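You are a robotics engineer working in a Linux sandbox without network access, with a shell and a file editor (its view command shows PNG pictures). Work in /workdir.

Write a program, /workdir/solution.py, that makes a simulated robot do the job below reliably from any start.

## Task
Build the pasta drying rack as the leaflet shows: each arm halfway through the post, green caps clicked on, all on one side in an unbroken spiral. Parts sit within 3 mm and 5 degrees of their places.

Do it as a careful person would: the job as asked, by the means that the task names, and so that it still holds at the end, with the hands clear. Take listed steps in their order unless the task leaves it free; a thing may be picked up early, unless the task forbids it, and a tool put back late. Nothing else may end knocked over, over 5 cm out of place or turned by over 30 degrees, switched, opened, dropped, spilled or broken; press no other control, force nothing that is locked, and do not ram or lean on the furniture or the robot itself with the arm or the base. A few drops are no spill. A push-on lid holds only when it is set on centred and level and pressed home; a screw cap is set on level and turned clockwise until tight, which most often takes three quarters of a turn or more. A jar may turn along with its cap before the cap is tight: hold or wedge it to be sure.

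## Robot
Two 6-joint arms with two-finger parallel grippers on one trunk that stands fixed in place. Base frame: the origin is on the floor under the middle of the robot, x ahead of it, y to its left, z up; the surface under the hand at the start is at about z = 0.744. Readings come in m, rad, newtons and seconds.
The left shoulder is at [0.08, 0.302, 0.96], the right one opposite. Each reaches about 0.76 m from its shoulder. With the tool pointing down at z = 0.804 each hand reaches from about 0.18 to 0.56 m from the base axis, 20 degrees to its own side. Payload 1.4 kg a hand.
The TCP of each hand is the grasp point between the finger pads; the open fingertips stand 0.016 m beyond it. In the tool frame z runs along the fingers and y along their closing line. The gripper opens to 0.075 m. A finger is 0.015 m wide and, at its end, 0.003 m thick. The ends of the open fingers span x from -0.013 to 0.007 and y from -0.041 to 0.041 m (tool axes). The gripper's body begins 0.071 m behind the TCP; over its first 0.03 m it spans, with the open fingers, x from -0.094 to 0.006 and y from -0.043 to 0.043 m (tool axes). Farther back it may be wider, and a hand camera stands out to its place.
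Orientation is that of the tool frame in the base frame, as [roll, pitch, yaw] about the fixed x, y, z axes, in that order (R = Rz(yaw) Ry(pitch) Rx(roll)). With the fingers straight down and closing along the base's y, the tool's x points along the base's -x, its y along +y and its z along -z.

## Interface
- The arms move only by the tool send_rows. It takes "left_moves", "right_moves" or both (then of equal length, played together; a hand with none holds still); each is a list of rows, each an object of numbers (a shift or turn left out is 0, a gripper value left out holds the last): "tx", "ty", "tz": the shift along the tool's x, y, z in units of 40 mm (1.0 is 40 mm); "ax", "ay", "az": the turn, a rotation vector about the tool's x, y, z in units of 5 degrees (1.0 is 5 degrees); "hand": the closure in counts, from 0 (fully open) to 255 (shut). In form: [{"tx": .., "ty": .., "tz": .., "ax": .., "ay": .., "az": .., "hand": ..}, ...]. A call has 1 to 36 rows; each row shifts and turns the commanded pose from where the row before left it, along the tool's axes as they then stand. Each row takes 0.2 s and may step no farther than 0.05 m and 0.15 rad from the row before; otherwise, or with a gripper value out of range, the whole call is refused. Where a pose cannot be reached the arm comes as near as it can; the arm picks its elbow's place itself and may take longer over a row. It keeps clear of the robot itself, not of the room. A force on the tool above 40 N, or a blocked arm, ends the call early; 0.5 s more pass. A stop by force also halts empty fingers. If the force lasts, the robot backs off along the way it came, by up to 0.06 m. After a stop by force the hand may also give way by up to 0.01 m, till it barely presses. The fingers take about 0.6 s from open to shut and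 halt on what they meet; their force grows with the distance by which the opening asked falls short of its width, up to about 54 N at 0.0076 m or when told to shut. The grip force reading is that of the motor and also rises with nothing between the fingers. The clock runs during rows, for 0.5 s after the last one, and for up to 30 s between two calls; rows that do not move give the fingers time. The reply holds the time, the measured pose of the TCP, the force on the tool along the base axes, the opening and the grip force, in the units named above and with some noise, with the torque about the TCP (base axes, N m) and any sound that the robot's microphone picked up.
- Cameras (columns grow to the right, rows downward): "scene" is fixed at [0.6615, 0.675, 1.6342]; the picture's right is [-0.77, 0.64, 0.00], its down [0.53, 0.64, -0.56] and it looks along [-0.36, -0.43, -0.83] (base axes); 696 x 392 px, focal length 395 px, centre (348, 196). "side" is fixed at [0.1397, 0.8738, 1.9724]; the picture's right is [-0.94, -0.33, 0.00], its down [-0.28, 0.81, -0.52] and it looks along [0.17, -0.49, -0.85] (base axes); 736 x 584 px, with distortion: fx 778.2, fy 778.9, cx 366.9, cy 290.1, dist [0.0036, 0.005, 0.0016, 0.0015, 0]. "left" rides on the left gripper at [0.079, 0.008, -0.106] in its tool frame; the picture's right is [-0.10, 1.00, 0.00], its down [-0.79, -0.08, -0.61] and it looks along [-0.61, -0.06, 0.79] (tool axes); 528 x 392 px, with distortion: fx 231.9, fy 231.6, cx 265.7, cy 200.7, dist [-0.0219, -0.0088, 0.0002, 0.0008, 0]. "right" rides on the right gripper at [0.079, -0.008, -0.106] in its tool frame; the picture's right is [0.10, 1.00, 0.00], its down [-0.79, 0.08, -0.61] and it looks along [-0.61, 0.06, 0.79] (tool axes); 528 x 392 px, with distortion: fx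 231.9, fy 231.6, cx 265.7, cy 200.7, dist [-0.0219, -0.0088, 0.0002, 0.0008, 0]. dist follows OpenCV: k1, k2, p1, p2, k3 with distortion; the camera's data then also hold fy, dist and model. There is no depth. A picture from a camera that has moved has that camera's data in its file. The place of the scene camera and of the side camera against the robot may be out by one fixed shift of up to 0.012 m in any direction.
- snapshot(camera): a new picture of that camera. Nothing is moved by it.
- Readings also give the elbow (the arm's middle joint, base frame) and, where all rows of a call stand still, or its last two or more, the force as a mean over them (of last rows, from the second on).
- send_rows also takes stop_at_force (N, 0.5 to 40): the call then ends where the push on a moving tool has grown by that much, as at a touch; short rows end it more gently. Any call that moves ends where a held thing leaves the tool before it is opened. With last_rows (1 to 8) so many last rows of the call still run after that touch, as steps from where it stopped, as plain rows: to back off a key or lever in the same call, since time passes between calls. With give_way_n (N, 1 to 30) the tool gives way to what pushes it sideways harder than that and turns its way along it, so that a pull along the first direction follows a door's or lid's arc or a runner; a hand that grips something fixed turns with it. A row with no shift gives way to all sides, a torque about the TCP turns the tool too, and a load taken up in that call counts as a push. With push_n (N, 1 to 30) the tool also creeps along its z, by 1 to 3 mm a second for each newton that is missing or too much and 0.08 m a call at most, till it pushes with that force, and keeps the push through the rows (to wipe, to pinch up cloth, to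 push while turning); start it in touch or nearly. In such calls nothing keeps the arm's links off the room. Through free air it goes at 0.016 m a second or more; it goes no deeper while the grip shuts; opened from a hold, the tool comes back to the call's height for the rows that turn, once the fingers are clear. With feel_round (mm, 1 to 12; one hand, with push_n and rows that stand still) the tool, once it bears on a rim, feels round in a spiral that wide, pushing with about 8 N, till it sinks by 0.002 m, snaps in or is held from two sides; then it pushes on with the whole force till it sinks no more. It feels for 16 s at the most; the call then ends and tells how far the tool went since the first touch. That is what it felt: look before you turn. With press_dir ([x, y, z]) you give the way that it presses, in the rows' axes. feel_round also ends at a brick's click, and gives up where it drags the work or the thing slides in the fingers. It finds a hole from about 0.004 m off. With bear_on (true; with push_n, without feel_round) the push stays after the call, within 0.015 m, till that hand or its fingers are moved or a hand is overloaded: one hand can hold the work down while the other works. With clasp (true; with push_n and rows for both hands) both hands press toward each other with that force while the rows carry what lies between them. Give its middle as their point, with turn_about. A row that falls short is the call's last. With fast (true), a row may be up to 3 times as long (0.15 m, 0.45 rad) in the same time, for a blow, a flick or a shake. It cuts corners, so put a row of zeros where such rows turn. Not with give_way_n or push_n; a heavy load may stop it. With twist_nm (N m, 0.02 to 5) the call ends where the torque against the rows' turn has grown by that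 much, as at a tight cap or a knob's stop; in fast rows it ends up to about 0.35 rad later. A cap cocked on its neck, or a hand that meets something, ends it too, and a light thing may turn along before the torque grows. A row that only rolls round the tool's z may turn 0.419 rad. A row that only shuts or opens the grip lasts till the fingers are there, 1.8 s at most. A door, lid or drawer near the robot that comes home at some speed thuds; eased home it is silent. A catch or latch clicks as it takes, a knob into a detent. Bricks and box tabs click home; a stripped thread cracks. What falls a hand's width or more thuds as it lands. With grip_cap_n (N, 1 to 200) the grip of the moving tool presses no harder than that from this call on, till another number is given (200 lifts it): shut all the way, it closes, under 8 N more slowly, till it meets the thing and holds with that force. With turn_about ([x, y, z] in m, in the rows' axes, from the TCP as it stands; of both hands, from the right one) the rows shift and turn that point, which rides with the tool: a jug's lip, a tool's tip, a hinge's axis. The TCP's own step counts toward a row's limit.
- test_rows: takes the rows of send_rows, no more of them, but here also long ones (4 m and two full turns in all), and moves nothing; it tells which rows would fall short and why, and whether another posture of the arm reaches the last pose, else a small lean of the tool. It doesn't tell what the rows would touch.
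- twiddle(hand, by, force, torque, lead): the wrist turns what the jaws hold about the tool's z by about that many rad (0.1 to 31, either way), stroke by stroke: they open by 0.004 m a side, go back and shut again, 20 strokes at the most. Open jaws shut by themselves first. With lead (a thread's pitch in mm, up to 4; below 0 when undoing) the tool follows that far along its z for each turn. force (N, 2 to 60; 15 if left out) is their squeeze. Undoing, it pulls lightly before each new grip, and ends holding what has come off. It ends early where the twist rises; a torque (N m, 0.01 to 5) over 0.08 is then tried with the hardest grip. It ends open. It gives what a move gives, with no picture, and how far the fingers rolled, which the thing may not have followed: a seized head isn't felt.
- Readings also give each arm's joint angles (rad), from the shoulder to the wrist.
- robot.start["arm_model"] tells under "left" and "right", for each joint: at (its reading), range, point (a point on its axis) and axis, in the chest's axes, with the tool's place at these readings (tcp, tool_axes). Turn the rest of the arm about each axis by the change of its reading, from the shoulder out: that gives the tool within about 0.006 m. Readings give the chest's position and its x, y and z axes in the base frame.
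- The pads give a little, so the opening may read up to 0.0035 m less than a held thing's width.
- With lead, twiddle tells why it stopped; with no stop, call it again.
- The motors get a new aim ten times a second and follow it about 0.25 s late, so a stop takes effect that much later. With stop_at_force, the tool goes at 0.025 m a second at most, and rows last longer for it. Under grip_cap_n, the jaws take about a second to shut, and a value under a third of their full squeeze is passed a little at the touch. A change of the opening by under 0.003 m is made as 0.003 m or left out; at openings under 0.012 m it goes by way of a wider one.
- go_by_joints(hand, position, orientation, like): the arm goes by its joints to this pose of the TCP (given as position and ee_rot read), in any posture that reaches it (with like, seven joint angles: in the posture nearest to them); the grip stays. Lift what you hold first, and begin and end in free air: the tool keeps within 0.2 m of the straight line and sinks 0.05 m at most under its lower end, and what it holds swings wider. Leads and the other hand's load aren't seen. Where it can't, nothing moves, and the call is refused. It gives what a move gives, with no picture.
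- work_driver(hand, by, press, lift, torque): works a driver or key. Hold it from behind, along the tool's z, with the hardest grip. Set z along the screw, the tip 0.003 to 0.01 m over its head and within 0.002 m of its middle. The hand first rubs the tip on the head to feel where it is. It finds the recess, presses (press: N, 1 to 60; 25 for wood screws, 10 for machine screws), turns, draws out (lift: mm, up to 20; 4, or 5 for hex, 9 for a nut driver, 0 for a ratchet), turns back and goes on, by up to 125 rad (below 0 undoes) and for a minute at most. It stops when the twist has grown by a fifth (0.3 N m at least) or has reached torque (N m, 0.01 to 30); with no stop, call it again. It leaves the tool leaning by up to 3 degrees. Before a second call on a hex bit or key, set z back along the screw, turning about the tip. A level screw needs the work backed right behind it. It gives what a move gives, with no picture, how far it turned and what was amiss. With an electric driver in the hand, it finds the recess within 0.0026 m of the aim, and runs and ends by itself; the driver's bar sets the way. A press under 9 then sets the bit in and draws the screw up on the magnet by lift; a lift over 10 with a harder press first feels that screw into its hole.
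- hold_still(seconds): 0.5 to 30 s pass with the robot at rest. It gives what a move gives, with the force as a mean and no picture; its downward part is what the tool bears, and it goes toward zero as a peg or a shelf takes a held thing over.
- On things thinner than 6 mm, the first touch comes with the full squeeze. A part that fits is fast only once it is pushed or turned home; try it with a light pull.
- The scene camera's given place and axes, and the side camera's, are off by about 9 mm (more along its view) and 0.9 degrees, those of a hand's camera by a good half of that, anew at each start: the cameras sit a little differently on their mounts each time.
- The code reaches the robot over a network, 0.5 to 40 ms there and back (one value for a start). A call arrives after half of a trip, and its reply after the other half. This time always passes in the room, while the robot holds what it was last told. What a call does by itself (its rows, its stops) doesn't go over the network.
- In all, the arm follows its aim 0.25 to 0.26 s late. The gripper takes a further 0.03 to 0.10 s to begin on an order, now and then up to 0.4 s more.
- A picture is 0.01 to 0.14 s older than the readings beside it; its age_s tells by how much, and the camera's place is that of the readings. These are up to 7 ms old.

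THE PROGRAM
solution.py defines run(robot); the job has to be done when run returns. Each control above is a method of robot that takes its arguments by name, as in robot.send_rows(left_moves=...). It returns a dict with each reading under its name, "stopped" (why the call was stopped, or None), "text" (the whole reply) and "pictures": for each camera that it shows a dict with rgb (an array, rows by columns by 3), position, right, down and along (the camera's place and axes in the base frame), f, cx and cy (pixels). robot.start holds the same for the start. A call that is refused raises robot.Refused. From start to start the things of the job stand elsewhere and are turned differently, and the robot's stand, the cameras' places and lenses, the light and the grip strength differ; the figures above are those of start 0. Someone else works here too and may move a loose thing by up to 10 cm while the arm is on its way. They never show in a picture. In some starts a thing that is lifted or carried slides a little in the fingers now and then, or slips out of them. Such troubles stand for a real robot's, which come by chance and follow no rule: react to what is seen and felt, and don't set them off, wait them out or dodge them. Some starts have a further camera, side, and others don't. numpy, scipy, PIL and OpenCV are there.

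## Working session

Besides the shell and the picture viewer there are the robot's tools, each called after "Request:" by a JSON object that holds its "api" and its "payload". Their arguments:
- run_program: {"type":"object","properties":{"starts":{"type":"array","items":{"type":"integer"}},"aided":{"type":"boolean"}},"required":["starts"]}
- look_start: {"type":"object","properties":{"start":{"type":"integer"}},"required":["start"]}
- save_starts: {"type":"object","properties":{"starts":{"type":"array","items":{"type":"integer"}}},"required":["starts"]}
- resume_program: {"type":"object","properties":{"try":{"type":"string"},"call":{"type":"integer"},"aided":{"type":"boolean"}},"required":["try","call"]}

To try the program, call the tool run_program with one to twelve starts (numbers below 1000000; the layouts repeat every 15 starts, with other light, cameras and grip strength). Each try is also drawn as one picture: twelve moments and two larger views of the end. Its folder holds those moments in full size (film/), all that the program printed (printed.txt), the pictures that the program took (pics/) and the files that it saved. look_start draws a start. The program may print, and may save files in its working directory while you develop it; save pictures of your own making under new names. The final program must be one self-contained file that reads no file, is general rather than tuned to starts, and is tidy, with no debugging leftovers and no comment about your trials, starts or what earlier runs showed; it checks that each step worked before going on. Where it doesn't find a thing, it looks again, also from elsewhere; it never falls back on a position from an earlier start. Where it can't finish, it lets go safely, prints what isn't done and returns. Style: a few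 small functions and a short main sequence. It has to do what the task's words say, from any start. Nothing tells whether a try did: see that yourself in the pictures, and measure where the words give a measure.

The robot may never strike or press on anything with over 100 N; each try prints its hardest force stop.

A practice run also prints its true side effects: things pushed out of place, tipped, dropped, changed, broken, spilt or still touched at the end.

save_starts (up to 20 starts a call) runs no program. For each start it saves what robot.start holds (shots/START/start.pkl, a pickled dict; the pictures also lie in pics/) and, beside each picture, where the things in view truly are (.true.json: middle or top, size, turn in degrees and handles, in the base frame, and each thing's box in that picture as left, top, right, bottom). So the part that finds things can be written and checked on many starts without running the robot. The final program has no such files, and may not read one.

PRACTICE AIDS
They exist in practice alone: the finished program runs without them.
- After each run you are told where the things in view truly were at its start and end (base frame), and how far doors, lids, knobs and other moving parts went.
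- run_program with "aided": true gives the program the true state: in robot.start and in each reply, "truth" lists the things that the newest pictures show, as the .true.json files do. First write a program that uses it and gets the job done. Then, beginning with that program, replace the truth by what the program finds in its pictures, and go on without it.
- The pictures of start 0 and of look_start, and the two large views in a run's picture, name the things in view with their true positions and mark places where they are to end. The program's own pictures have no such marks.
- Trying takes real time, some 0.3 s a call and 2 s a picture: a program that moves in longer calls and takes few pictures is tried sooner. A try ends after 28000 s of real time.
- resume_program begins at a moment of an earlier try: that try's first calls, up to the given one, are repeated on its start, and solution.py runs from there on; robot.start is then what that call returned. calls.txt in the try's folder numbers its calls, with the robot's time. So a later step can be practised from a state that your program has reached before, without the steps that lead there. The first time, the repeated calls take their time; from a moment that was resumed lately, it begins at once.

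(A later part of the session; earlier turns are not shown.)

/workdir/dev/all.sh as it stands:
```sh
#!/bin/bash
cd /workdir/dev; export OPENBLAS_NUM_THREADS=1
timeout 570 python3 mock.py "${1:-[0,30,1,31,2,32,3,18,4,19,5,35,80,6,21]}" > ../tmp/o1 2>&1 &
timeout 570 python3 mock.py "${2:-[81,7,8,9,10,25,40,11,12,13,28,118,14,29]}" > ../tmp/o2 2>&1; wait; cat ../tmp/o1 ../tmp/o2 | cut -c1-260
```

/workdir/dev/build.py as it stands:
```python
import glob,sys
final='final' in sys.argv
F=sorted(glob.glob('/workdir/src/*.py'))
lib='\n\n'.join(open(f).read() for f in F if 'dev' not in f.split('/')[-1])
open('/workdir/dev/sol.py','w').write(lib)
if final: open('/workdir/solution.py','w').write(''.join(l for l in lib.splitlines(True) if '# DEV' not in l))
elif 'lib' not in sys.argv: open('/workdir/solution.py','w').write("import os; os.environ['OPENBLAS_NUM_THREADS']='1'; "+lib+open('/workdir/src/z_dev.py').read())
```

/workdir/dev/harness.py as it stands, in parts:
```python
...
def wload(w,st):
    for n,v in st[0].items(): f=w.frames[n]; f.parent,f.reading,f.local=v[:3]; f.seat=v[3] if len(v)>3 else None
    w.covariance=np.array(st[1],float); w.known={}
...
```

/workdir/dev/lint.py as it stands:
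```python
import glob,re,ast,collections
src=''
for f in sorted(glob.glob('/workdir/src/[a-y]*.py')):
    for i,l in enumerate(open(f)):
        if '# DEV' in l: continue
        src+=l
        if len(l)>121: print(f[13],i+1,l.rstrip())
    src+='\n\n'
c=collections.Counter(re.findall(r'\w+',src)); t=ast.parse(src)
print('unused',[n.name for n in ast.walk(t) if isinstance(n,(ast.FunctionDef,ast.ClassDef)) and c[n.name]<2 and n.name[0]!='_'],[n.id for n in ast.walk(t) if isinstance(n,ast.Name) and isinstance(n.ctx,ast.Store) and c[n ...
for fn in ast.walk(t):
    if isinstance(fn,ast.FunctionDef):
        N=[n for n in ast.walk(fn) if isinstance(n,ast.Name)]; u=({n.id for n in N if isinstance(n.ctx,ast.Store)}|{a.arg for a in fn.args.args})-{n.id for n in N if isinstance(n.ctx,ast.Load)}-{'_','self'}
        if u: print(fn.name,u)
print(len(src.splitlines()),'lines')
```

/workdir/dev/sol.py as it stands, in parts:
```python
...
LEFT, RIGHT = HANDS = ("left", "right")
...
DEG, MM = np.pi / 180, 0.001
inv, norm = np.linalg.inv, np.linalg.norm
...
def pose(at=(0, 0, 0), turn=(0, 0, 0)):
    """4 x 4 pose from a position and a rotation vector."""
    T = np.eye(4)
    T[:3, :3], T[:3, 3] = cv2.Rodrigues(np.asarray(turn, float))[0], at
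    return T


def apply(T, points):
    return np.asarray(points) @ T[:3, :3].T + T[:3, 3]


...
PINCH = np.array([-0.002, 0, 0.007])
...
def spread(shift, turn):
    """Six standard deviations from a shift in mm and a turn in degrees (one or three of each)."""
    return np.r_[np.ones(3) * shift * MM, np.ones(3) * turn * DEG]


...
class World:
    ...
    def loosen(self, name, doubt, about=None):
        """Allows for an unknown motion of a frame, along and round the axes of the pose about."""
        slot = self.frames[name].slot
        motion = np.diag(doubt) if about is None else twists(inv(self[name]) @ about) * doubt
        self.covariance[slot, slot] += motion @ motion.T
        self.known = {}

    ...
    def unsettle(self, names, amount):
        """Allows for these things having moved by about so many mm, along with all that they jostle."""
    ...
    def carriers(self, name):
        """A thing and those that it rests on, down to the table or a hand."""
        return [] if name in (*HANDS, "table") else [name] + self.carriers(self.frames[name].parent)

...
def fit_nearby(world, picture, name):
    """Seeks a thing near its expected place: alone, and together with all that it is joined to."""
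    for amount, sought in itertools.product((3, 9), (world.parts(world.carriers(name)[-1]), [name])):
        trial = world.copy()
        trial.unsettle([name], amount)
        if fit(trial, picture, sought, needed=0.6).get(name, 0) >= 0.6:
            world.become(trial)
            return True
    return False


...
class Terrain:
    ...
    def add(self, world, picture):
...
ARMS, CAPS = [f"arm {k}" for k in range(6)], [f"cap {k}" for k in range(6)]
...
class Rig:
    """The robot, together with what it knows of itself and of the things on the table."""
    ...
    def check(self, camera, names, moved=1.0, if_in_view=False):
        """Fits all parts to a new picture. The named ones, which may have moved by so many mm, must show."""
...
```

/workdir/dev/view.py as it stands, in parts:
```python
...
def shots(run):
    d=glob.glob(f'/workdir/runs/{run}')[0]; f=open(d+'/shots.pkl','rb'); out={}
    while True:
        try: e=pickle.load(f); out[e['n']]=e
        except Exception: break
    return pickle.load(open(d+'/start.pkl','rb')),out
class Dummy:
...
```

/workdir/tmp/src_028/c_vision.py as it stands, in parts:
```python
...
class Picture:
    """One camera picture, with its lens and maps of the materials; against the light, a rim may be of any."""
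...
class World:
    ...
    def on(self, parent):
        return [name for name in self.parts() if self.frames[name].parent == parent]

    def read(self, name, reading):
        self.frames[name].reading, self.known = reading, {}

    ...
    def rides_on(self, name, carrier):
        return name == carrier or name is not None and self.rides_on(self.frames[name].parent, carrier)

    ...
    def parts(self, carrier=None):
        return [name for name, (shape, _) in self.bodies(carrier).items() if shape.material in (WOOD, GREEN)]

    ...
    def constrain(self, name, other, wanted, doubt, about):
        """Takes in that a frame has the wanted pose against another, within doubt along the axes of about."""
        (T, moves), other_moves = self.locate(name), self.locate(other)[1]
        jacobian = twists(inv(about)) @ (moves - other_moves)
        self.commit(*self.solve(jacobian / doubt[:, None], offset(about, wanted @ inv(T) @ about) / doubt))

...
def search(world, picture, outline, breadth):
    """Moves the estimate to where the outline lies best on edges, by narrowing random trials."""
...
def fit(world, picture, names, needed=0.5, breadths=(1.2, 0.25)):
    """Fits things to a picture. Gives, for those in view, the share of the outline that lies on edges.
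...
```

```bash
cd /workdir && grep -B3 "an arm was stopped" runs/030_start617/out.txt | cut -c1-330; echo; grep -B8 "base did not show" runs/030_start703/out.txt | cut -c1-150; echo; for s in 706 718 620 701; do echo == $s; grep -E "^STEP| dab" runs/030_start$s/out.txt | awk '/^STEP/{if(n>1)print h "\n" b; h=$0; n=0; b=""; next} {n++; b=b $0 "\n"}' | cut -c1-130; done
```

```text
    #134 t201 send l n2 [568.4  45.2 853.6] F [-1.9, 0.3, 1.3] w 0.0371
slide [-58.2 -16.7   0. ]
    #135 t203 send l n8 [479.9   7.1 835.1] F [-1.3, -0.3, 0.3] w 0.0 !! ['stopped in row 8 (left hand): the held thing left the tool; the commanded pose is now the measured one'] STOP stopped in row 8 (left hand): the held thing left the tool; the commanded pose is now the measured one
SETBACK Setback('an arm was stopped on its way') ['slide_rack', 'glide', 'follow', 'drive', 'send']

   settle left [-0.5 -0.2 -1. ]
    #54 t74 send l n2 [472.1 414.  780.5] F [3.4, 0.1, 1.2] w 0.037
    #55 t76 send l n6 [472.2 413.9 828.1] F [1.0, 0.6, -2.9] w 0.037
  best seat the post (25, 1)
    #56 t83 send l n24 [472.6 224.2 969.7] F [3.8, 0.1, -0.8] w 0.0367
   see#57 left  p:95 | p[6,1,-1]y-124t1
    #58 t88 send r n18 [339.7 151.1 914.8] F [-0.1, -1.9, 0.6] w 0.075
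   see#59 right b:6 p:94 | b[75,13,-4]y55t0 p[5,1,-2]y-124t1
SETBACK Setback('base did not show where expected') ['mount_post', 'seat_post', 'check']

== 706
STEP 4 mount_first_arm [] call 53 t 88 real 194
   dab [-0.8 -0.4 -1.9] [ 2.  -0.4  2.2] [5.2 1.1 5.5] [ 0.9  0.5  1.2 -1.1 -0.9  0.4]
   dab [-0.6  0.6 -3.1] [-0.2 -1.8  2.2] [-1.9 -1.8 11.3] [-0.9 -1.5 11.1  0.1  0.  -0.6]

STEP 7 mount_arm [2] call 141 t 206 real 412
   dab [-0.4  0.  -3.4] [ 0.7 -0.1  1.4] [-0.  -1.1  7.2] [ 0.9 -1.5  0.4  1.3 -1.3 -0.3]
   dab [ 0.1 -0.1 -1.2] [ 0.  -0.7 -0.7] [-2.3  2.2 12. ] [-1.8  2.7 13.7 -0.2  0.1 -0.1]

STEP 16 mount_cap [3] call 669 t 966 real 1832
   dab [ 0.4 -0.8 -2.8] [ 0.8 -0.1  1.7] [ 0.2  1.2 11.4] [10.2  7.1 12.1  1.2 -1.8 -0.1]
   dab [ 0.3 -1.6 -3.1] [0.1 1.5 0.2] [-1.4  2.   2.6] [ 6.8  5.4  0.6  0.1 -2.5  0.4]
   dab [-0.4  0.  -3.7] [1.2 1.5 1. ] [0.4 0.6 3.7] [-6.5 -4.   1.4 -1.4  0.8 -0.3]
   dab [ 1.2  0.6 -3.4] [-2.1  0.2  1.1] [-2.  -0.3  3.4] [ 8.5  5.5  1.1  0.9 -3.2  0.3]
   dab [-0.7  0.3 -2.9] [-1.7  1.4  0.6] [-1.4 -0.6  2.8] [-3.6 -2.8  0.2 -2.1  0.7 -0.5]
   dab [ 1.3 -0.5 -3.2] [ 0.7 -0.1 -0.2] [1.7 2.5 8.7] [ 4.1  4.7  7.2  0.1 -0.2 -0.4]
   dab [-1.1  1.4 -5.6] [-0.6  1.7 -4.6] [-4.3 -0.3 -3.9] [-0.4  1.8 -4.4 -0.9 -0.8  0.4]
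   dab [-2.5 -1.6 -5.2] [-2.4 -0.7 -5.6] [-5.4 -1.9 -4.1] [-2.2 -0.9 -3.  -0.7 -1.1 -0.2]
   dab [2.1 2.9 1.6] [2.1 2.9 2. ] [1.7 3.3 5.4] [ 0.8  1.3  6.  -0.5  0.2 -0.4]

== 718
STEP 16 mount_cap [3] call 677 t 952 real 1863
   dab [ 0.1  0.2 -2.9] [-0.4  1.   1.9] [0.7 1.3 3.4] [ 0.9  0.5  3.1 -0.2 -1.5  0.7]
   dab [-0.3  0.2 -2.1] [0.2 1.  0.1] [0.3 1.1 3.7] [-0.4  1.   3.   0.5  1.   0.3]
   dab [ 0.6  0.3 -2.8] [-0.2  0.6  0.3] [1.1 1.4 3. ] [0.2 0.9 2.3 0.9 1.3 0.3]
   dab [ 0.7  0.9 -3.7] [-0.1  0.6  0.1] [0.6 2.  3.2] [-0.1  1.1  2.7  0.6  1.1  0.1]
   dab [-1.3 -0.3 -2.9] [-1.7  0.5  0. ] [ 1.9 -0.6  8.7] [ 1.2 -1.1  7.3 -0.3 -0.3 -0.6]

== 620
STEP 4 mount_first_arm [] call 86 t 120 real 232
   dab [-0.4 -0.5 -2.8] [0.5 0.2 1.9] [ 2.6 -1.7  7.1] [ 0.7 -1.1  2.7  1.5  0.2 -1. ]
   dab [ 0.2 -0.8 -3.3] [0.2 2.6 0.4] [4.  2.3 5.9] [ 2.6  2.8  2.3  1.3  0.4 -0.5]
   dab [ 0.2  0.  -3.1] [-0.2 -0.3 -0.7] [-0.1 -1.3  6.3] [ 2.3 -0.2  2.3  2.2  0.2 -0.3]
   dab [-0.2  0.8 -2.9] [0.2 0.2 0.2] [-2.1 -0.9 12.8] [-4.2 -0.9 13.   0.3 -0.9  0. ]

== 701
STEP 2 mount_post [] call 96 t 129 real 228
   dab [ 0.4  0.  -2.2] [-1.4  1.3 -1.5] [ 0.5  2.6 -1.5] [-1.1  2.8 -2.  -0.5  0.1 -0.7]
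   dab [-0.3  0.  -3. ] [-0.5 -0.5 -2.1] [ 0.5  0.9 -2. ] [ 0.8  0.6 -2.1 -0.2 -0.  -0.2]
   dab [ 0.2  0.4 -3.7] [-1.9  0.6 -1. ] [-1.4 -1.7  8.9] [-1.8 -0.   9.1 -0.3 -0.6  0.1]

STEP 8 mount_cap [2] call 341 t 453 real 826
   dab [ 0.8 -0.4 -3.2] [ 2.3  2.4 -0.9] [0.8 4.6 1.4] [ 3.3  2.6 -0.9 -0.6  1.2 -0. ]
   dab [-0.   0.8 -2.6] [-0.2  2.   0.5] [-1.5  0.9 10.3] [-0.5  0.2  9.9 -0.   0.3  0. ]
```

```bash
cd /workdir && dev/e <<'E'
sub('m','''pitches=(10, 20, 30, 42))
                picture = rig.check(hand, [rig.threaded[k] for k in tier], 2)
''','''pitches=(20, 30, 42))
                world.unsettle([rig.threaded[k] for k in tier], 2)
                picture = rig.check(hand, [])
''')
sub('m','''        if not readings[arm]:
''','''        if not readings[arm]:
            rig.doubtful.add(arm)
''')
E
awk '/STEP 16/{f=1} /STEP 17/{f=0} f&&/see#|dab|squeeze|best/' runs/030_start706/out.txt | cut -c1-210 | head -40
```

```text
  best turn the rack (1000, 0)
  best turn the rack (1000, 2)
   see#673 left  b:100 p:96 c0:88 c1:100 c2:71 c4:100 c5:100 a0:97 a1:96 a2:91 a3:95 a4:82 a5:94 | b[-1,2,0]y124t0 p[-2,1,1]y124t0
   see#675 left  b:100 p:96 c0:84 c1:100 c5:97 a0:96 a1:99 a2:92 a3:87 a4:92 a5:99 | b[-1,2,0]y124t0 p[-2,1,2]y124t0
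   see#682 right b:68 p:90 c1:100 c2:100 a0:92 a1:89 a2:99 a3:81 a4:90 a5:88 | b[-2,3,0]y124t0 p[-1,2,1]y124t0
   see#684 right b:74 p:91 c1:100 c2:88 a0:88 a1:88 a2:94 a3:84 a4:94 a5:87 | b[-1,3,0]y124t0 p[-1,2,1]y124t0
   see#693 left  p:92 c4:89 c5:100 a1:94 a2:95 a3:90 a4:89 a5:84 | p[-1,1,1]y160t0
   see#695 left  p:83 c4:83 a1:93 a2:94 a3:90 a4:86 a5:80 | p[-1,2,1]y160t0 a4[-1,3,1]
   see#698 left  p:88 c4:92 a1:90 a2:94 a3:90 a4:88 a5:80 | p[-1,2,1]y160t0 a4[-1,3,1]
   see#700 left  p:85 c4:86 a1:90 a2:93 a3:88 a4:90 a5:80 | p[-1,2,1]y160t0 a4[0,3,0]
   see#703 left  p:83 c4:82 c5:100 a1:90 a2:95 a3:88 a4:90 a5:81 | p[-1,2,1]y160t0
  best take a cap (15, 1)
   see#709 left  b:99 c2:100 a0:100 | b[2,3,0]y158t0
   see#711 left  b:91 | b[2,3,0]y158t0
  best put on cap 3 (16, -1)
  best hold arm 3 (11, 0)
   see#720 right b:96 p:87 c2:100 a0:100 a1:96 a2:86 a3:88 a4:91 a5:96 | b[0,2,0]y158t0 p[-1,2,1]y160t0
   see#722 right b:96 p:96 c1:77 c2:94 c5:0 a0:100 a1:79 a2:93 a3:94 a4:85 a5:97 | b[0,3,0]y158t0 p[-1,2,1]y160t0
   see#725 left  b:97 p:95 c0:93 c1:88 c2:100 c3:100 c5:99 a0:94 a1:87 a2:94 a3:88 a4:98 a5:93 | b[-1,3,0]y158t0 p[-1,3,1]y160t0 c3[-1,2,0] a3[0,1,0]
   see#726 right b:95 p:89 c0:83 c1:87 c2:95 a0:97 a1:81 a2:98 a3:93 a4:98 a5:99 | b[-1,3,0]y158t0 p[-1,3,1]y160t0 a3[-1,2,-1]
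   see#729 left  b:100 p:84 c0:84 c1:75 c3:100 c4:100 c5:100 a0:94 a1:88 a2:98 a3:96 a4:97 a5:95 | b[-1,3,0]y158t0 p[-1,3,1]y160t0 c3[-2,2,1] a3[-1,1,1]
   see#734 left  b:100 p:82 c0:99 c1:85 c2:90 c3:100 c4:100 c5:100 a0:98 a1:95 a2:89 a3:66 a4:95 a5:90 | b[-1,3,0]y158t0 p[-1,2,1]y160t0 c3[-2,1,1] a3[-2,1,7]
   dab [ 0.4 -0.8 -2.8] [ 0.8 -0.1  1.7] [ 0.2  1.2 11.4] [10.2  7.1 12.1  1.2 -1.8 -0.1]
   see#736 left  b:100 p:84 c0:100 c1:86 c2:100 c3:100 c4:94 c5:100 a0:92 a1:94 a2:92 a3:94 a4:97 a5:91 | b[-1,3,0]y158t0 p[0,3,1]y160t0 c3[-1,2,0] a3[-2,2,3]
   see#742 left  b:97 p:90 c0:98 c1:82 c2:90 c3:100 c4:100 c5:99 a0:93 a1:89 a2:87 a3:72 a4:95 a5:96 | b[-1,3,0]y158t0 p[-1,4,0]y160t0 c3[-3,2,0] a3[-2,3,7]
   dab [ 0.3 -1.6 -3.1] [0.1 1.5 0.2] [-1.4  2.   2.6] [ 6.8  5.4  0.6  0.1 -2.5  0.4]
   see#744 left  b:98 p:85 c0:100 c1:92 c2:100 c3:100 c4:100 c5:100 a0:95 a1:92 a2:92 a3:67 a4:96 a5:91 | b[0,4,0]y158t0 p[-1,3,1]y160t0 c3[-2,2,1] a3[-3,3,8]
   see#748 left  b:100 p:92 c0:100 c1:79 c2:100 c3:95 c4:96 c5:100 a0:100 a1:95 a2:87 a3:90 a4:97 a5:95 | b[0,4,0]y158t0 p[-2,3,0]y160t0 c3[-3,2,0] a3[-3,4,2]
   dab [-0.4  0.  -3.7] [1.2 1.5 1. ] [0.4 0.6 3.7] [-6.5 -4.   1.4 -1.4  0.8 -0.3]
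   see#750 left  b:100 p:86 c0:91 c1:86 c2:100 c3:100 c4:100 c5:100 a0:93 a1:90 a2:90 a3:89 a4:97 a5:93 | b[0,4,0]y158t0 p[-1,3,1]y160t0 c3[-2,2,0] a3[-3,3,2]
   see#755 left  b:100 p:92 c0:99 c1:85 c2:100 c3:100 c4:100 c5:100 a0:94 a1:91 a2:89 a3:55 a4:97 a5:96 | b[0,4,0]y158t0 p[-2,3,0]y160t1 c3[-3,3,0] a3[-3,3,7]
   dab [ 1.2  0.6 -3.4] [-2.1  0.2  1.1] [-2.  -0.3  3.4] [ 8.5  5.5  1.1  0.9 -3.2  0.3]
   see#757 left  b:98 p:92 c0:100 c1:92 c2:100 c3:100 c4:100 c5:100 a0:94 a1:93 a2:88 a3:94 a4:99 a5:95 | b[0,4,0]y158t0 p[-1,3,1]y160t0 c3[-2,2,1] a3[-4,3,4]
   see#762 left  b:100 p:92 c0:94 c1:92 c2:100 c3:100 c4:100 c5:100 a0:89 a1:90 a2:94 a3:98 a4:99 a5:96 | b[0,4,0]y158t0 p[-2,3,0]y160t1 c3[-3,2,0] a3[-3,2,2]
   dab [-0.7  0.3 -2.9] [-1.7  1.4  0.6] [-1.4 -0.6  2.8] [-3.6 -2.8  0.2 -2.1  0.7 -0.5]
   see#764 left  b:100 p:93 c0:94 c1:92 c2:100 c3:100 c4:100 c5:100 a0:86 a1:89 a2:92 a3:88 a4:89 a5:97 | b[0,4,0]y158t0 p[-2,3,1]y160t0 c3[-2,2,0] a3[-3,1,1]
   see#770 left  b:100 p:91 c0:84 c1:92 c2:100 c3:100 c4:100 c5:100 a0:90 a1:90 a2:90 a3:94 a4:94 a5:95 | b[0,4,0]y158t0 p[-1,3,1]y160t0 c3[-1,2,0] a3[-2,0,1]
   dab [ 1.3 -0.5 -3.2] [ 0.7 -0.1 -0.2] [1.7 2.5 8.7] [ 4.1  4.7  7.2  0.1 -0.2 -0.4]
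   see#772 left  b:100 p:92 c0:96 c1:89 c2:100 c3:100 c4:100 c5:100 a0:94 a1:94 a2:98 a3:90 a4:95 a5:95 | b[0,4,0]y158t0 p[-1,3,1]y160t0 c3[-1,2,1] a3[-3,-6,2]
   see#784 left  b:96 p:67 c0:26 c1:27 c2:36 c3:100 c4:0 c5:19 a0:6 a1:39 a2:66 a3:89 a4:53 a5:29 | b[0,4,0]y158t0 p[-3,8,0]y158t3 c3[-2,-1,-2] a3[-4,-5,1]
```

```bash
cd /workdir && awk '/STEP 16/{f=1} /STEP 17/{f=0} f' runs/030_start706/out.txt | awk '/see#770/{g=1} g' | cut -c1-170 | head -90; cd dev; python3 view.py "030_start706" "[729,734,736,784]" 2 1.4 fit
```

```text
   see#770 left  b:100 p:91 c0:84 c1:92 c2:100 c3:100 c4:100 c5:100 a0:90 a1:90 a2:90 a3:94 a4:94 a5:95 | b[0,4,0]y158t0 p[-1,3,1]y160t0 c3[-1,2,0] a3[-2,0,1]
   dab [ 1.3 -0.5 -3.2] [ 0.7 -0.1 -0.2] [1.7 2.5 8.7] [ 4.1  4.7  7.2  0.1 -0.2 -0.4]
    #771 t1102 send l n2 [484.2  95.  979.6] F [-1.3, -0.9, -2.7] w 0.019
   see#772 left  b:100 p:92 c0:96 c1:89 c2:100 c3:100 c4:100 c5:100 a0:94 a1:94 a2:98 a3:90 a4:95 a5:95 | b[0,4,0]y158t0 p[-1,3,1]y160t0 c3[-1,2,1] a3[-3,-6,2]
   settle left [ 3.1  1.1 -5.1]
    #773 t1103 send l n2 [484.2  91.8 982.8] F [6.5, 3.8, -0.5] w 0.019
   settle left [-0.7  0.8 -3.7]
    #774 t1104 send l n1 [484.1  91.6 982.4] F [0.9, 0.3, -1.0] w 0.019
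   settle left [-0.4  1.  -3.6]
    #775 t1104 send l n1 [484.   91.1 981.8] F [-2.8, 0.5, -0.5] w 0.019
   settle left [-0.   1.2 -3.2]
    #776 t1105 send l n1 [484.6  90.6 982.4] F [6.2, 5.3, -1.0] w 0.019
   settle left [-0.8  1.5 -2.8]
    #777 t1106 send l n1 [484.3  90.5 982.1] F [0.4, 2.0, 0.4] w 0.019
   settle left [-0.4  1.4 -2.7]
    #778 t1107 send l n1 [484.5  89.9 982.2] F [1.9, 4.5, -0.6] w 0.019
   settle left [-0.7  1.6 -2.1]
    #779 t1108 send l n1 [484.5  89.9 982.2] F [0.9, 4.2, 1.0] w 0.019
   settle left [-0.7  1.5 -2.1]
    #780 t1108 send l n1 [484.2  89.8 982.2] F [1.1, 2.7, 0.1] w 0.019
   settle left [-0.5  1.3 -2. ]
    #781 t1109 send l n1 [484.3  89.7 982.3] F [1.3, 3.7, -0.2] w 0.019
   settle left [-0.7  1.3 -1.9]
    #782 t1110 send l n2 [485.1  87.  982.1] F [-5.3, 2.3, 1.2] w 0.019
    #783 t1112 send l n7 [488.5  80.9 983.4] F [2.7, 5.6, -0.5] w 0.019
   see#784 left  b:96 p:67 c0:26 c1:27 c2:36 c3:100 c4:0 c5:19 a0:6 a1:39 a2:66 a3:89 a4:53 a5:29 | b[0,4,0]y158t0 p[-3,8,0]y158t3 c3[-2,-1,-2] a3[-4,-5,1]
   dab [-1.1  1.4 -5.6] [-0.6  1.7 -4.6] [-4.3 -0.3 -3.9] [-0.4  1.8 -4.4 -0.9 -0.8  0.4]
    #785 t1114 send l n1 [486.9  82.3 983.3] F [-7.1, -0.6, -0.2] w 0.019
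   see#786 left  b:98 p:82 c0:48 c1:47 c2:26 c3:100 c4:49 c5:9 a0:77 a1:72 a2:56 a3:95 a4:27 a5:91 | b[0,4,0]y158t0 p[-3,4,0]y158t1 c3[-2,0,-1] a3[-3,-5,-1]
   settle left [-2.  -1.  -2.1]
    #787 t1115 send l n1 [487.4  82.2 983.3] F [0.6, 3.9, 0.9] w 0.019
   settle left [-2.5 -0.5 -2.2]
    #788 t1116 send l n1 [487.3  82.3 983.2] F [0.9, 3.1, 0.4] w 0.019
   settle left [-2.4 -0.5 -2.2]
    #789 t1116 send l n1 [486.7  82.5 982.9] F [-4.3, 0.5, 0.1] w 0.019
   settle left [-2.  -1.  -2.3]
    #790 t1117 send l n1 [486.5  82.3 983.2] F [3.4, 3.3, 0.1] w 0.019
   settle left [-2.1 -1.2 -2.2]
    #791 t1118 send l n1 [486.6  82.3 983. ] F [2.6, 4.8, 1.8] w 0.019
   settle left [-2.  -0.9 -2.2]
    #792 t1119 send l n1 [486.3  82.5 982.1] F [-4.9, 1.2, 1.7] w 0.019
   settle left [-1.1 -0.8 -2.2]
    #793 t1120 send l n1 [486.2  82.4 982.5] F [-0.8, 2.9, 0.8] w 0.019
   settle left [-1.5 -1.  -2.2]
    #794 t1120 send l n1 [486.2  82.2 982.2] F [-5.5, 0.7, 1.0] w 0.019
   settle left [-1.1 -0.9 -2.1]
    #795 t1121 send l n1 [487.5  82.4 982.5] F [-2.2, 1.6, 1.4] w 0.019
   settle left [-2.   0.1 -2.2]
    #796 t1122 send l n1 [487.4  82.3 982.5] F [0.1, 3.8, 0.8] w 0.019
    #797 t1123 send l n2 [488.8  80.5 981.8] F [-3.4, 2.7, 2.3] w 0.019
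    #798 t1125 send l n7 [491.2  76.  983.2] F [7.3, 8.1, 0.0] w 0.019
   see#799 left  b:97 p:74 c0:47 c1:18 c2:23 c3:100 c4:0 c5:23 a0:7 a1:36 a2:78 a3:89 a4:76 a5:33 | b[0,4,0]y158t0 p[-4,7,0]y158t3 c3[-3,-1,-2] a3[-4,-4,0]
   dab [-2.5 -1.6 -5.2] [-2.4 -0.7 -5.6] [-5.4 -1.9 -4.1] [-2.2 -0.9 -3.  -0.7 -1.1 -0.2]
    #800 t1126 send l n1 [490.7  78.3 981.8] F [-3.8, 1.0, 1.5] w 0.019
   see#801 left  b:98 p:74 c0:49 c1:30 c2:13 c3:100 c4:6 c5:26 a0:10 a1:45 a2:82 a3:97 a4:78 a5:33 | b[-1,4,0]y158t0 p[-4,7,0]y158t2 c3[-2,-2,-1] a3[-4,-5,1]
   settle left [-3.3 -1.2 -0.2]
    #802 t1128 send l n1 [491.2  78.5 980.2] F [4.7, 4.4, 0.8] w 0.019
   settle left [-2.2  0.2 -0.4]
    #803 t1128 send l n1 [486.5  73.  975.9] F [1.0, 0.7, 0.2] w 0.019
   settle left [ 3.4 -1.   4.3]
    #804 t1129 send l n1 [487.4  73.6 975.8] F [-3.8, -0.9, 0.3] w 0.019
   settle left [ 3.1 -0.5  3.9]
    #805 t1130 send l n1 [487.8  73.4 976.1] F [-2.4, -0.4, 0.2] w 0.019
   settle left [ 2.6 -0.2  4. ]
    #806 t1131 send l n1 [487.2  75.7 976.3] F [-1.7, -1.5, -1.2] w 0.019
   settle left [ 3.  -1.5  2.9]
    #807 t1132 send l n1 [488.3  76.5 976.7] F [6.5, 1.5, -1.1] w 0.019
   settle left [ 2.4 -0.8  2.4]
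    #808 t1132 send l n1 [488.7  78.  976.4] F [-5.9, -3.2, -0.9] w 0.019
   settle left [ 2.6 -0.4  0.9]
    #809 t1133 send l n1 [490.3  77.9 976.7] F [1.5, 0.4, -1.5] w 0.019
   settle left [1.5 1.  0.9]
    #810 t1134 send l n1 [490.   77.9 976.8] F [-3.2, -0.7, -1.4] w 0.019
   settle left [1.6 0.7 0.9]
    #811 t1135 send l n1 [490.2  78.3 976.7] F [-2.3, -1.1, -1.0] w 0.019
    #812 t1135 send l n1 [489.9  77.5 976.7] F [2.4, 0.7, -0.5] w 0.019
    #813 t1137 send l n7 [489.5  72.5 977.4] F [2.7, 1.5, -0.8] w 0.019
   see#814 left  b:98 p:91 c0:51 c1:11 c2:40 c3:100 c4:65 c5:9 a0:72 a1:67 a2:57 a3:90 a4:29 a5:85 | b[-1,4,0]y158t0 p[-3,4,0]y158t1 c3[-3,0,-1] a3[-3,-7,-1]
   dab [2.1 2.9 1.6] [2.1 2.9 2. ] [1.7 3.3 5.4] [ 0.8  1.3  6.  -0.5  0.2 -0.4]
    #815 t1139 send l n2 [491.5  71.7 977.9] F [2.6, 3.4, -0.6] w 0.019
    #816 t1140 send l n3 [489.7  70.1 977.7] F [0.8, 7.0, -0.4] w 0.019
  squeeze 6 [  2.9  -0.1 133.2] [0.8, 7.0, -0.4] [-3.1, -6.7, -2.1]
    #817 t1141 send l n3 [488.5  68.  977.9] F [-7.2, 8.4, 0.0] w 0.019
  squeeze 12 [  4.3  -0.5 129. ] [-7.2, 8.4, 0.0] [1.0, -11.8, 2.2]
    #818 t1142 send l n3 [488.4  65.6 977.6] F [-3.6, 14.3, -0.5] w 0.019 !! ['heard: snap']
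  squeeze 18 [  6.5  -0.9 124.5] [-3.6, 14.3, -0.5] [-8.2, -17.6, -3.1]
    #819 t1144 send l n6 [491.5  70.4 977.7] F [-5.9, 1.8, 0.7] w 0.019
    #820 t1145 send l n2 [491.4  65.6 981.4] F [6.4, 2.2, -0.2] w 0.0439
    #821 t1147 send l n6 [494.3 116.  988.7] F [-8.0, -4.0, 1.2] w 0.0439
   see#822 left  b:97 p:80 c0:22 c1:85 c2:95 c4:46 c5:11 a0:95 a1:82 a2:56 a3:88 a4:28 a5:94 | b[-1,4,0]y158t0 p[-3,4,0]y159t1 a3[-2,0,-1]
   left  b:100 p:84 c0:83 c1:75 c3:100 c4:100 c5:100 a0:96 a1:88 a2:98 a3:96 a4:97 a5:95
   left  b:100 p:81 c0:99 c1:85 c2:90 c3:100 c4:100 c5:100 a0:98 a1:95 a2:90 a3:86 a4:94 a5:90
   left  b:98 p:83 c0:100 c1:86 c2:100 c3:100 c4:94 c5:100 a0:90 a1:94 a2:91 a3:65 a4:98 a5:92
   left  b:97 p:62 c0:40 c1:27 c2:31 c3:100 c4:0 c5:15 a0:5 a1:39 a2:71 a3:87 a4:76 a5:34
```

View /workdir/tmp/a.png

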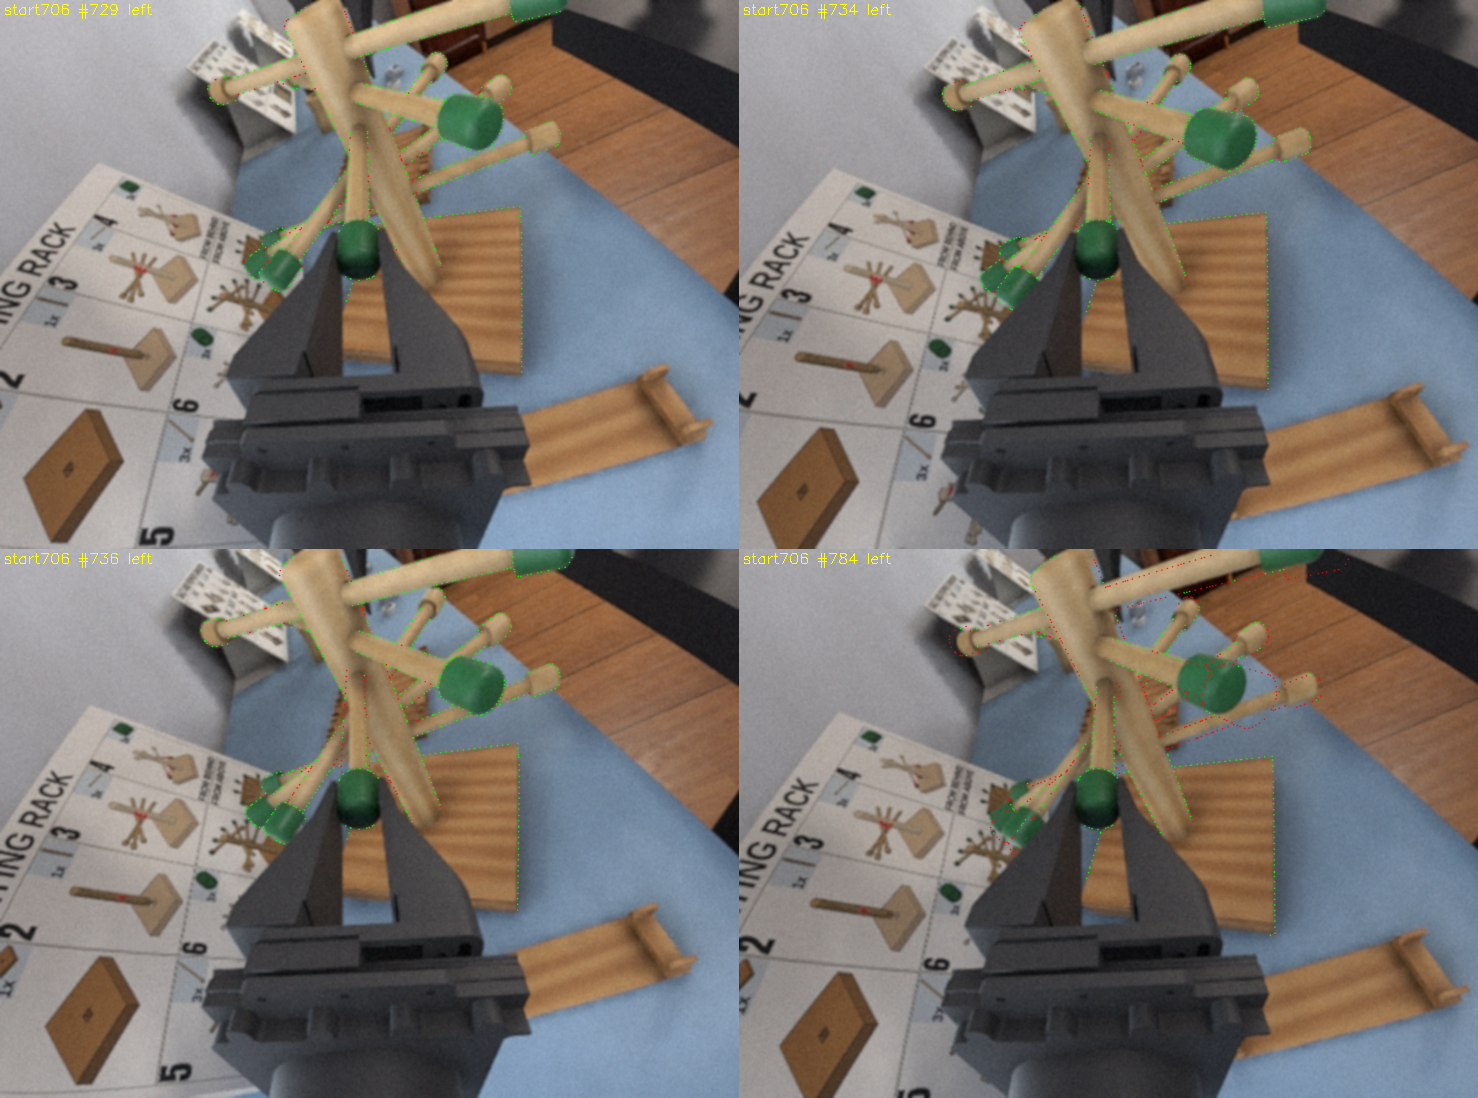

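```bash
cd /workdir && grep -n "class World" -A135 src/c_vision.py | grep -A75 "def attach"
```

```text
158-    def attach(self, name, parent):
159-        """Lets a frame ride on another parent from now on, keeping what is known of its pose."""
160-        frame, (T, moves), (carrier, carrier_moves) = self.frames[name], self.locate(name), self.locate(parent)
161-        change = np.eye(self.SIZE)
162-        change[frame.slot] = twists(inv(T)) @ (moves - carrier_moves)
163-        self.covariance = change @ self.covariance @ change.T
164-        frame.parent, frame.local, self.known = parent, inv(carrier) @ T, {}
165-
166-    def seat(self, name, parent, local, play):
167-        """Takes in that a part has come to rest on another, within some play of this pose."""
168-        self.attach(name, parent)
169-        self.frames[name].seat = parent, local, play
170-        self.constrain(name, parent, self[parent] @ local, 1.5 * play, self[parent] @ local)
171-
172-    def unsettle(self, names, amount):
173-        """Allows for these things having moved by about so many mm, along with all that they jostle."""
174-        shaken = {carrier for name in names for carrier in self.carriers(name)}
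175-        for name in sorted(shaken.union(self.on("post") if "post" in shaken else [])):
176-            parent, seat = self.frames[name].parent, self.frames[name].seat
177-            if parent in HANDS:
178-                slid = min(amount, self.frames[name].shape.radius / 4 / MM)
179-                doubt = slid * spread((1, 0.1, 1), 0.1) + amount * spread(0, 0.7 * Y)
180-                self.loosen(name, doubt, about=self[parent] @ pose(PINCH))
181-            elif seat:
182-                self.loosen(name, np.minimum(amount * spread(1, 0.4), seat[2]))
183-                self.seat(name, *seat)
184-            else:
185-                self.loosen(name, amount * spread((1, 1, 0), 0.4 * Z), about=pose(self[name][:3, 3]))
186-
187-    def carriers(self, name):
188-        """A thing and those that it rests on, down to the table or a hand."""
189-        return [] if name in (*HANDS, "table") else [name] + self.carriers(self.frames[name].parent)
190-
191-    def on(self, parent):
192-        return [name for name in self.parts() if self.frames[name].parent == parent]
193-
194-    def read(self, name, reading):
195-        self.frames[name].reading, self.known = reading, {}
196-
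197-    def locate(self, name):
198-        """A frame's pose, and its twist for a change of each number of the state."""
199-        if name is None:
200-            return np.eye(4), np.zeros((6, self.SIZE))
201-        if name not in self.known:
202-            frame = self.frames[name]
203-            T, moves = self.locate(frame.parent)
204-            T, moves = T @ frame.reading @ frame.local @ pose(*self.error[frame.slot].reshape(2, 3)), moves.copy()
205-            moves[:, frame.slot] = twists(T)
206-            self.known[name] = T, moves
207-        return self.known[name]
208-
209-    def __getitem__(self, name):
210-        return self.locate(name)[0]
211-
212-    def doubt(self, name):
213-        return np.sqrt(self.covariance.diagonal()[self.frames[name].slot].clip(0))
214-
215-    def rides_on(self, name, carrier):
216-        return name == carrier or name is not None and self.rides_on(self.frames[name].parent, carrier)
217-
218-    def bodies(self, carrier=None):
219-        return {name: (frame.shape, self[name]) for name, frame in self.frames.items()
220-                if frame.shape and self.rides_on(name, carrier)}
221-
222-    def parts(self, carrier=None):
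223-        return [name for name, (shape, _) in self.bodies(carrier).items() if shape.material in (WOOD, GREEN)]
224-
225-    def assume(self, error):
226-        self.error, self.known = error, {}
227-
228-    def solve(self, jacobian, misfit):
229-        """State error and covariance after measurements that are scaled to unit noise."""
230-        used = np.flatnonzero(np.abs(jacobian).sum(0) * self.covariance.diagonal() > 0)
231-        J, P = jacobian[:, used], self.covariance[:, used]
232-        gain = P @ inv(np.eye(len(used)) + J.T @ J @ P[used])
233-        return gain @ (J.T @ misfit), self.covariance - gain @ (J.T @ J) @ P.T
```

```bash
cd /workdir && grep -n "def constrain" -A12 src/c_vision.py; cd dev && cat > t66.py <<'E'
from view import *
import re,sol
sol.TRACE=lambda *a:None; sol.LOG=lambda *a:0
def err(w,th,n):
    T=[t for t in th if t['name'].endswith(n.split()[0])]; c=apply(w[n],w.frames[n].shape.centre)
    return (c-min(T,key=lambda t:norm(c-t['centre']))['centre'])/MM if T else np.full(3,np.nan)
R={}
for d in sorted(glob.glob('/workdir/runs/'+sys.argv[1])):
    run=d.split('/')[-1]; L=open(d+'/out.txt').read().splitlines(); st,S=shots(run); rig=Rig(Dummy(st)); w=rig.world
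    for l in L:
        if l.startswith('STEP'): step=l.split()[2]
        m=re.search(r'see#(\d+)',l)
        if m: n=int(m[1])
        kind='cap' if ' dab' in l and step=='mount_cap' else 'slide' if l.startswith('  thread') and n%3==0 else None
        if not kind: continue
        s=S[n]; p=Picture(s['cam'],s['pic'],rig.casts[s['cam']]); row=[]
        for k in (0,3):
            harness.wload(w,s['world']); arm=next(a for a in ARMS if w.frames[a].parent in HANDS)
            names=[arm,w.on(LEFT)[0]] if kind=='cap' else [arm,'post']
            w.unsettle(names,3 if kind=='cap' else 2)
            if k:
                if kind=='cap': w.unsettle(['post'],3)
                par,loc,play=w.frames[arm].seat; w.constrain(arm,par,w[par]@loc,k*play,w[par]@loc)
            sh=fit(w,p,w.parts()); e=err(w,s['truth'],arm)-err(w,s['truth'],names[1]); ax=w[arm][:3,2]
            row+=[norm(e-(e@ax)*ax),abs(e@ax),sh.get(arm,0),np.mean([v for q,v in sh.items() if w.rides_on(q,'base')] or [0])]
        R.setdefault(kind,[]).append(row)
        if max(row[0],row[4],row[1],row[5])>4: print(run,n,kind,np.round(row,2),flush=True)
for k,v in R.items(): print(k,len(v),np.round(np.nanmean(v,0),3))
E
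export OPENBLAS_NUM_THREADS=1; timeout 570 python3 t66.py "030_start6*" > ../tmp/o1 2>&1 & timeout 570 python3 t66.py "030_start70[3-8]" > ../tmp/o2 2>&1; wait; cat ../tmp/o1 ../tmp/o2
```

```text
241:    def constrain(self, name, other, wanted, doubt, about):
242-        """Takes in that a frame has the wanted pose against another, within doubt along the axes of about."""
243-        (T, moves), other_moves = self.locate(name), self.locate(other)[1]
244-        jacobian = twists(inv(about)) @ (moves - other_moves)
245-        self.commit(*self.solve(jacobian / doubt[:, None], offset(about, wanted @ inv(T) @ about) / doubt))
246-
247-    def hidden(self, eye, points, shapes=None):
248-        """Which of the points something (of one of these shapes) covers, seen from eye."""
249-        covered, rays = np.zeros(len(points), bool), unit(points - eye)
250-        for shape, T in self.bodies().values():
251-            if shapes and shape not in shapes:
252-                continue
253-            towards = apply(T, shape.centre) - eye
slide 29 [1.91 0.9  0.94 0.89 1.35 0.73 0.94 0.89]
cap 18 [0.86 0.85 0.94 0.94 0.58 0.98 0.94 0.94]
030_start703 714 cap [4.98 0.07 0.82 0.92 4.62 0.72 0.81 0.86]
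030_start703 795 cap [4.55 6.04 1.   0.93 2.19 4.3  0.97 0.92]
030_start706 734 cap [6.14 0.4  0.66 0.93 0.41 0.26 0.95 0.93]
030_start706 742 cap [7.12 1.39 0.72 0.93 0.41 1.89 0.92 0.94]
030_start706 755 cap [7.77 0.12 0.58 0.95 0.78 2.05 0.85 0.95]
030_start706 784 cap [3.54 4.31 0.89 0.39 0.63 6.25 0.89 0.94]
030_start706 799 cap [2.29 2.92 0.89 0.43 1.36 6.14 0.92 0.92]
030_start706 814 cap [0.7  6.15 0.9  0.56 0.79 8.24 0.97 0.95]
030_start708 261 slide [1.32 4.85 0.97 0.87 1.21 4.79 0.97 0.87]
slide 46 [1.7  1.12 0.94 0.87 1.2  1.06 0.94 0.87]
cap 38 [1.82 1.35 0.89 0.9  0.98 1.66 0.91 0.94]
```

```bash
cd /workdir && dev/e <<'E'
cut('c','''        shaken = {carrier for name''','''            elif seat:''','''        shaken = {carrier for name in names for carrier in self.carriers(name)}
        shaken.update(self.on("post") if "post" in shaken else [])
        for name in sorted(shaken, key=lambda name: (self.frames[name].parent in HANDS, name)):
            parent, seat = self.frames[name].parent, self.frames[name].seat
            if parent in HANDS:
                slid = min(amount, self.frames[name].shape.radius / 4 / MM)
                doubt = slid * spread((1, 0.1, 1), 0.1) + amount * spread(0, 0.7 * Y)
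                self.loosen(name, doubt, about=self[parent] @ pose(PINCH))
                if seat:
                    self.constrain(name, seat[0], self[seat[0]] @ seat[1], 3 * seat[2], self[seat[0]] @ seat[1])
''')
sub('c','''        return [] if name in (*HANDS, "table") else [name] + self.carriers(self.frames[name].parent)
''','''        parent, seat = self.frames[name].parent, self.frames[name].seat
        return [] if name in (*HANDS, "table") else [name] + self.carriers(seat[0] if seat else parent)
''')
sub('c','''    for amount, sought in itertools.product((3, 9), (world.parts(world.carriers(name)[-1]), [name])):
''','''    joined = sorted({part for carrier in world.carriers(name) for part in world.parts(carrier)})
    for amount, sought in itertools.product((3, 9), (joined, [name])):
''')
E
grep -n "carriers" src/*.py | cut -c1-120; awk '/STEP 4/{f=1} /STEP 5/{f=0} f' runs/030_start617/out.txt | grep -E "dab|thread|send r|see#.*left" | awk '/dab/{g=1} g' | head -42 | cut -c1-130; for r in runs/030_*; do echo $r $(grep -E "^STEP|^  thread" $r/out.txt | awk '/^STEP/{if(n)printf "%d ",n; n=0; a=($3~/arm/); next} a{n++}'); done
```

```text
src/c_vision.py:174:        shaken = {carrier for name in names for carrier in self.carriers(name)}
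src/c_vision.py:190:    def carriers(self, name):
src/c_vision.py:193:        return [] if name in (*HANDS, "table") else [name] + self.carriers(seat[0] if seat else pare
src/c_vision.py:391:    joined = sorted({part for carrier in world.carriers(name) for part in world.parts(carrier)})
   dab [-0.7  0.6 -2.4] [ 1.1 -0.5  2.1] [-0.9  0.7 12.3] [ 0.6  0.5 12.2 -0.8 -1.2 -0.8]
    #190 t276 send r n4 [ 574.  -211.5  898.8] F [-0.2, 0.1, -0.9] w 0.0186
   see#191 left  p:93 a0:93 | p[2,5,1]y-90t0 a0[3,5,1]
    #192 t278 send r n6 [ 564.8 -182.6  905.6] F [0.5, -0.9, -1.8] w 0.0186
   see#193 left  p:93 a0:92 | p[2,5,1]y-90t0 a0[3,6,0]
  thread -92 [  0.6  -3.1 -92.4  -1.4   0.6  -0. ]
    #194 t280 send r n6 [ 556.6 -154.5  906.3] F [1.4, -0.3, -0.9] w 0.0186
   see#195 left  p:98 a0:93 | p[2,5,2]y-90t1 a0[3,6,0]
  thread -61 [  0.8  -2.4 -63.5  -1.6   0.7   0.2]
    #196 t282 send r n6 [ 547.8 -126.9  905.4] F [-1.0, -1.1, -0.4] w 0.0186
   see#197 left  p:91 a0:93 | p[3,4,1]y-90t2 a0[2,5,0]
  thread -33 [  0.1  -0.7 -37.1  -1.3   0.5   0.3]
    #198 t284 send r n6 [ 543.4 -103.   906.6] F [-0.3, -1.4, -0.7] w 0.0186
   see#199 left  p:93 a0:96 | p[2,5,1]y-89t2 a0[3,7,0]
  thread -6 [  1.2  -1.3 -14.9  -0.3   0.2  -0.1]
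    #200 t286 send r n3 [ 542.3 -100.2  906. ] F [0.0, -3.4, 0.9] w 0.0186
   see#201 left  p:87 a0:96 | p[2,5,1]y-89t3 a0[3,5,0]
  thread 0 [  0.6  -0.6 -15.3   1.2   0.7  -0. ]
    #202 t288 send r n4 [ 545.1 -112.   899. ] F [0.3, -0.2, 1.4] w 0.0186
   see#203 left  p:88 a0:93 | p[3,5,1]y-89t2 a0[3,6,0]
  thread -25 [  0.2  -0.6 -15.4   0.1   0.4   0.4]
    #204 t289 send r n4 [ 542.2 -103.9  905.3] F [-1.8, -3.5, -1.5] w 0.0186
   see#205 left  p:88 a0:96 | p[1,5,1]y-90t2 a0[3,6,0]
  thread 0 [  1.1  -0.1 -16.8   0.8   1.   -0.2]
    #206 t291 send r n4 [ 545.2 -115.   899.3] F [-0.1, 0.5, -0.3] w 0.0186
   see#207 left  p:90 a0:93 | p[3,5,1]y-89t3 a0[2,6,0]
  thread -27 [ -0.3  -0.4 -17.6  -0.3   0.3   0.3]
    #208 t292 send r n4 [ 542.8 -106.   905.2] F [0.3, -2.4, -2.2] w 0.0186
   see#209 left  p:88 a0:97 | p[2,5,0]y-90t2 a0[3,6,0]
  thread 0 [  1.   -0.1 -18.8   0.8   1.   -1. ]
    #210 t294 send r n4 [ 546.6 -116.3  898.8] F [-3.0, -0.8, 2.9] w 0.0186
   see#211 left  p:90 a0:94 | p[2,5,0]y-89t2 a0[2,6,0]
  thread -29 [ -0.   -0.2 -20.8   0.   -0.   -0.2]
    #212 t296 send r n5 [ 543.9 -106.7  905.7] F [-0.3, -3.2, -4.1] w 0.0186
   see#213 left  p:91 a0:94 | p[2,5,0]y-89t3 a0[4,5,0]
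  thread 0 [  1.6  -0.5 -22.2   1.6   0.9  -0.7]
    #214 t298 send r n4 [ 545.7 -119.2  900. ] F [0.2, 1.9, 1.1] w 0.0186
   see#215 left  p:88 a0:94 | p[4,5,1]y-89t3 a0[2,5,0]
  thread -32 [ -1.3   0.1 -21.5  -0.7   0.8  -0.4]
    #216 t300 send r n5 [ 545.3 -106.6  903.7] F [-0.6, -2.4, 0.4] w 0.0186
   see#217 left  p:87 a0:93 | p[2,5,0]y-89t2 a0[2,5,-1]
  thread 0 [  0.2   0.6 -21.4   1.7   0.5  -1.2]
runs/030_start617 15 6 4 5 4 4
runs/030_start620 4 4 4 4 4 4
runs/030_start628 4 4 4 4 4 4
runs/030_start700 4 4 4 4 4 4
runs/030_start701 14 4 4 4 4 4
runs/030_start703 4 4 4 4 4 4
runs/030_start704 4 4 4 4 4 4
runs/030_start705 4 4 4 5 4 4
runs/030_start706 4 4 4 4 4 4
runs/030_start708 4 4 4 4 4 4
runs/030_start709 4 4 4 4 4 4
runs/030_start718 4 4 4 4 4 5
```

```bash
cd /workdir && python3 dev/lint.py && timeout 400 bash dev/all.sh "[2,18]" "[81,13]" | cut -c1-120; python3 dev/build.py; for r in runs/0{0,1}*; do rm -f $r/shots.pkl; done; df -h /workdir | tail -1
```

```text
unused ['run'] []
2681 lines
2 OK t 884 n 426 cpu 53 [515  30  15 195] [(0, 106)] [-59, 40, -130, -93, 40] rake 0 over [] moved 3 low []
flipped 18 OK t 970 n 457 cpu 57 [520  15  39 225] [(0, 38)] [39, 9, 19, -130, -84, 40] rake 2 over [16, 16, 12, 12] mov
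81 OK t 1031 n 491 cpu 64 [515  30  38 138] [(1, 53)] [51, -27, 40, -130, -83, 40] rake 1 over [6, 6, 15, 15, 16, 16, 12
13 OK t 832 n 402 cpu 51 [455 180  12 200] [(0, 68)] [-21, 41, -130, -46, 40] rake 0 over [] moved 1 low []
/dev/vda        252G   28G   55G  34% /
```

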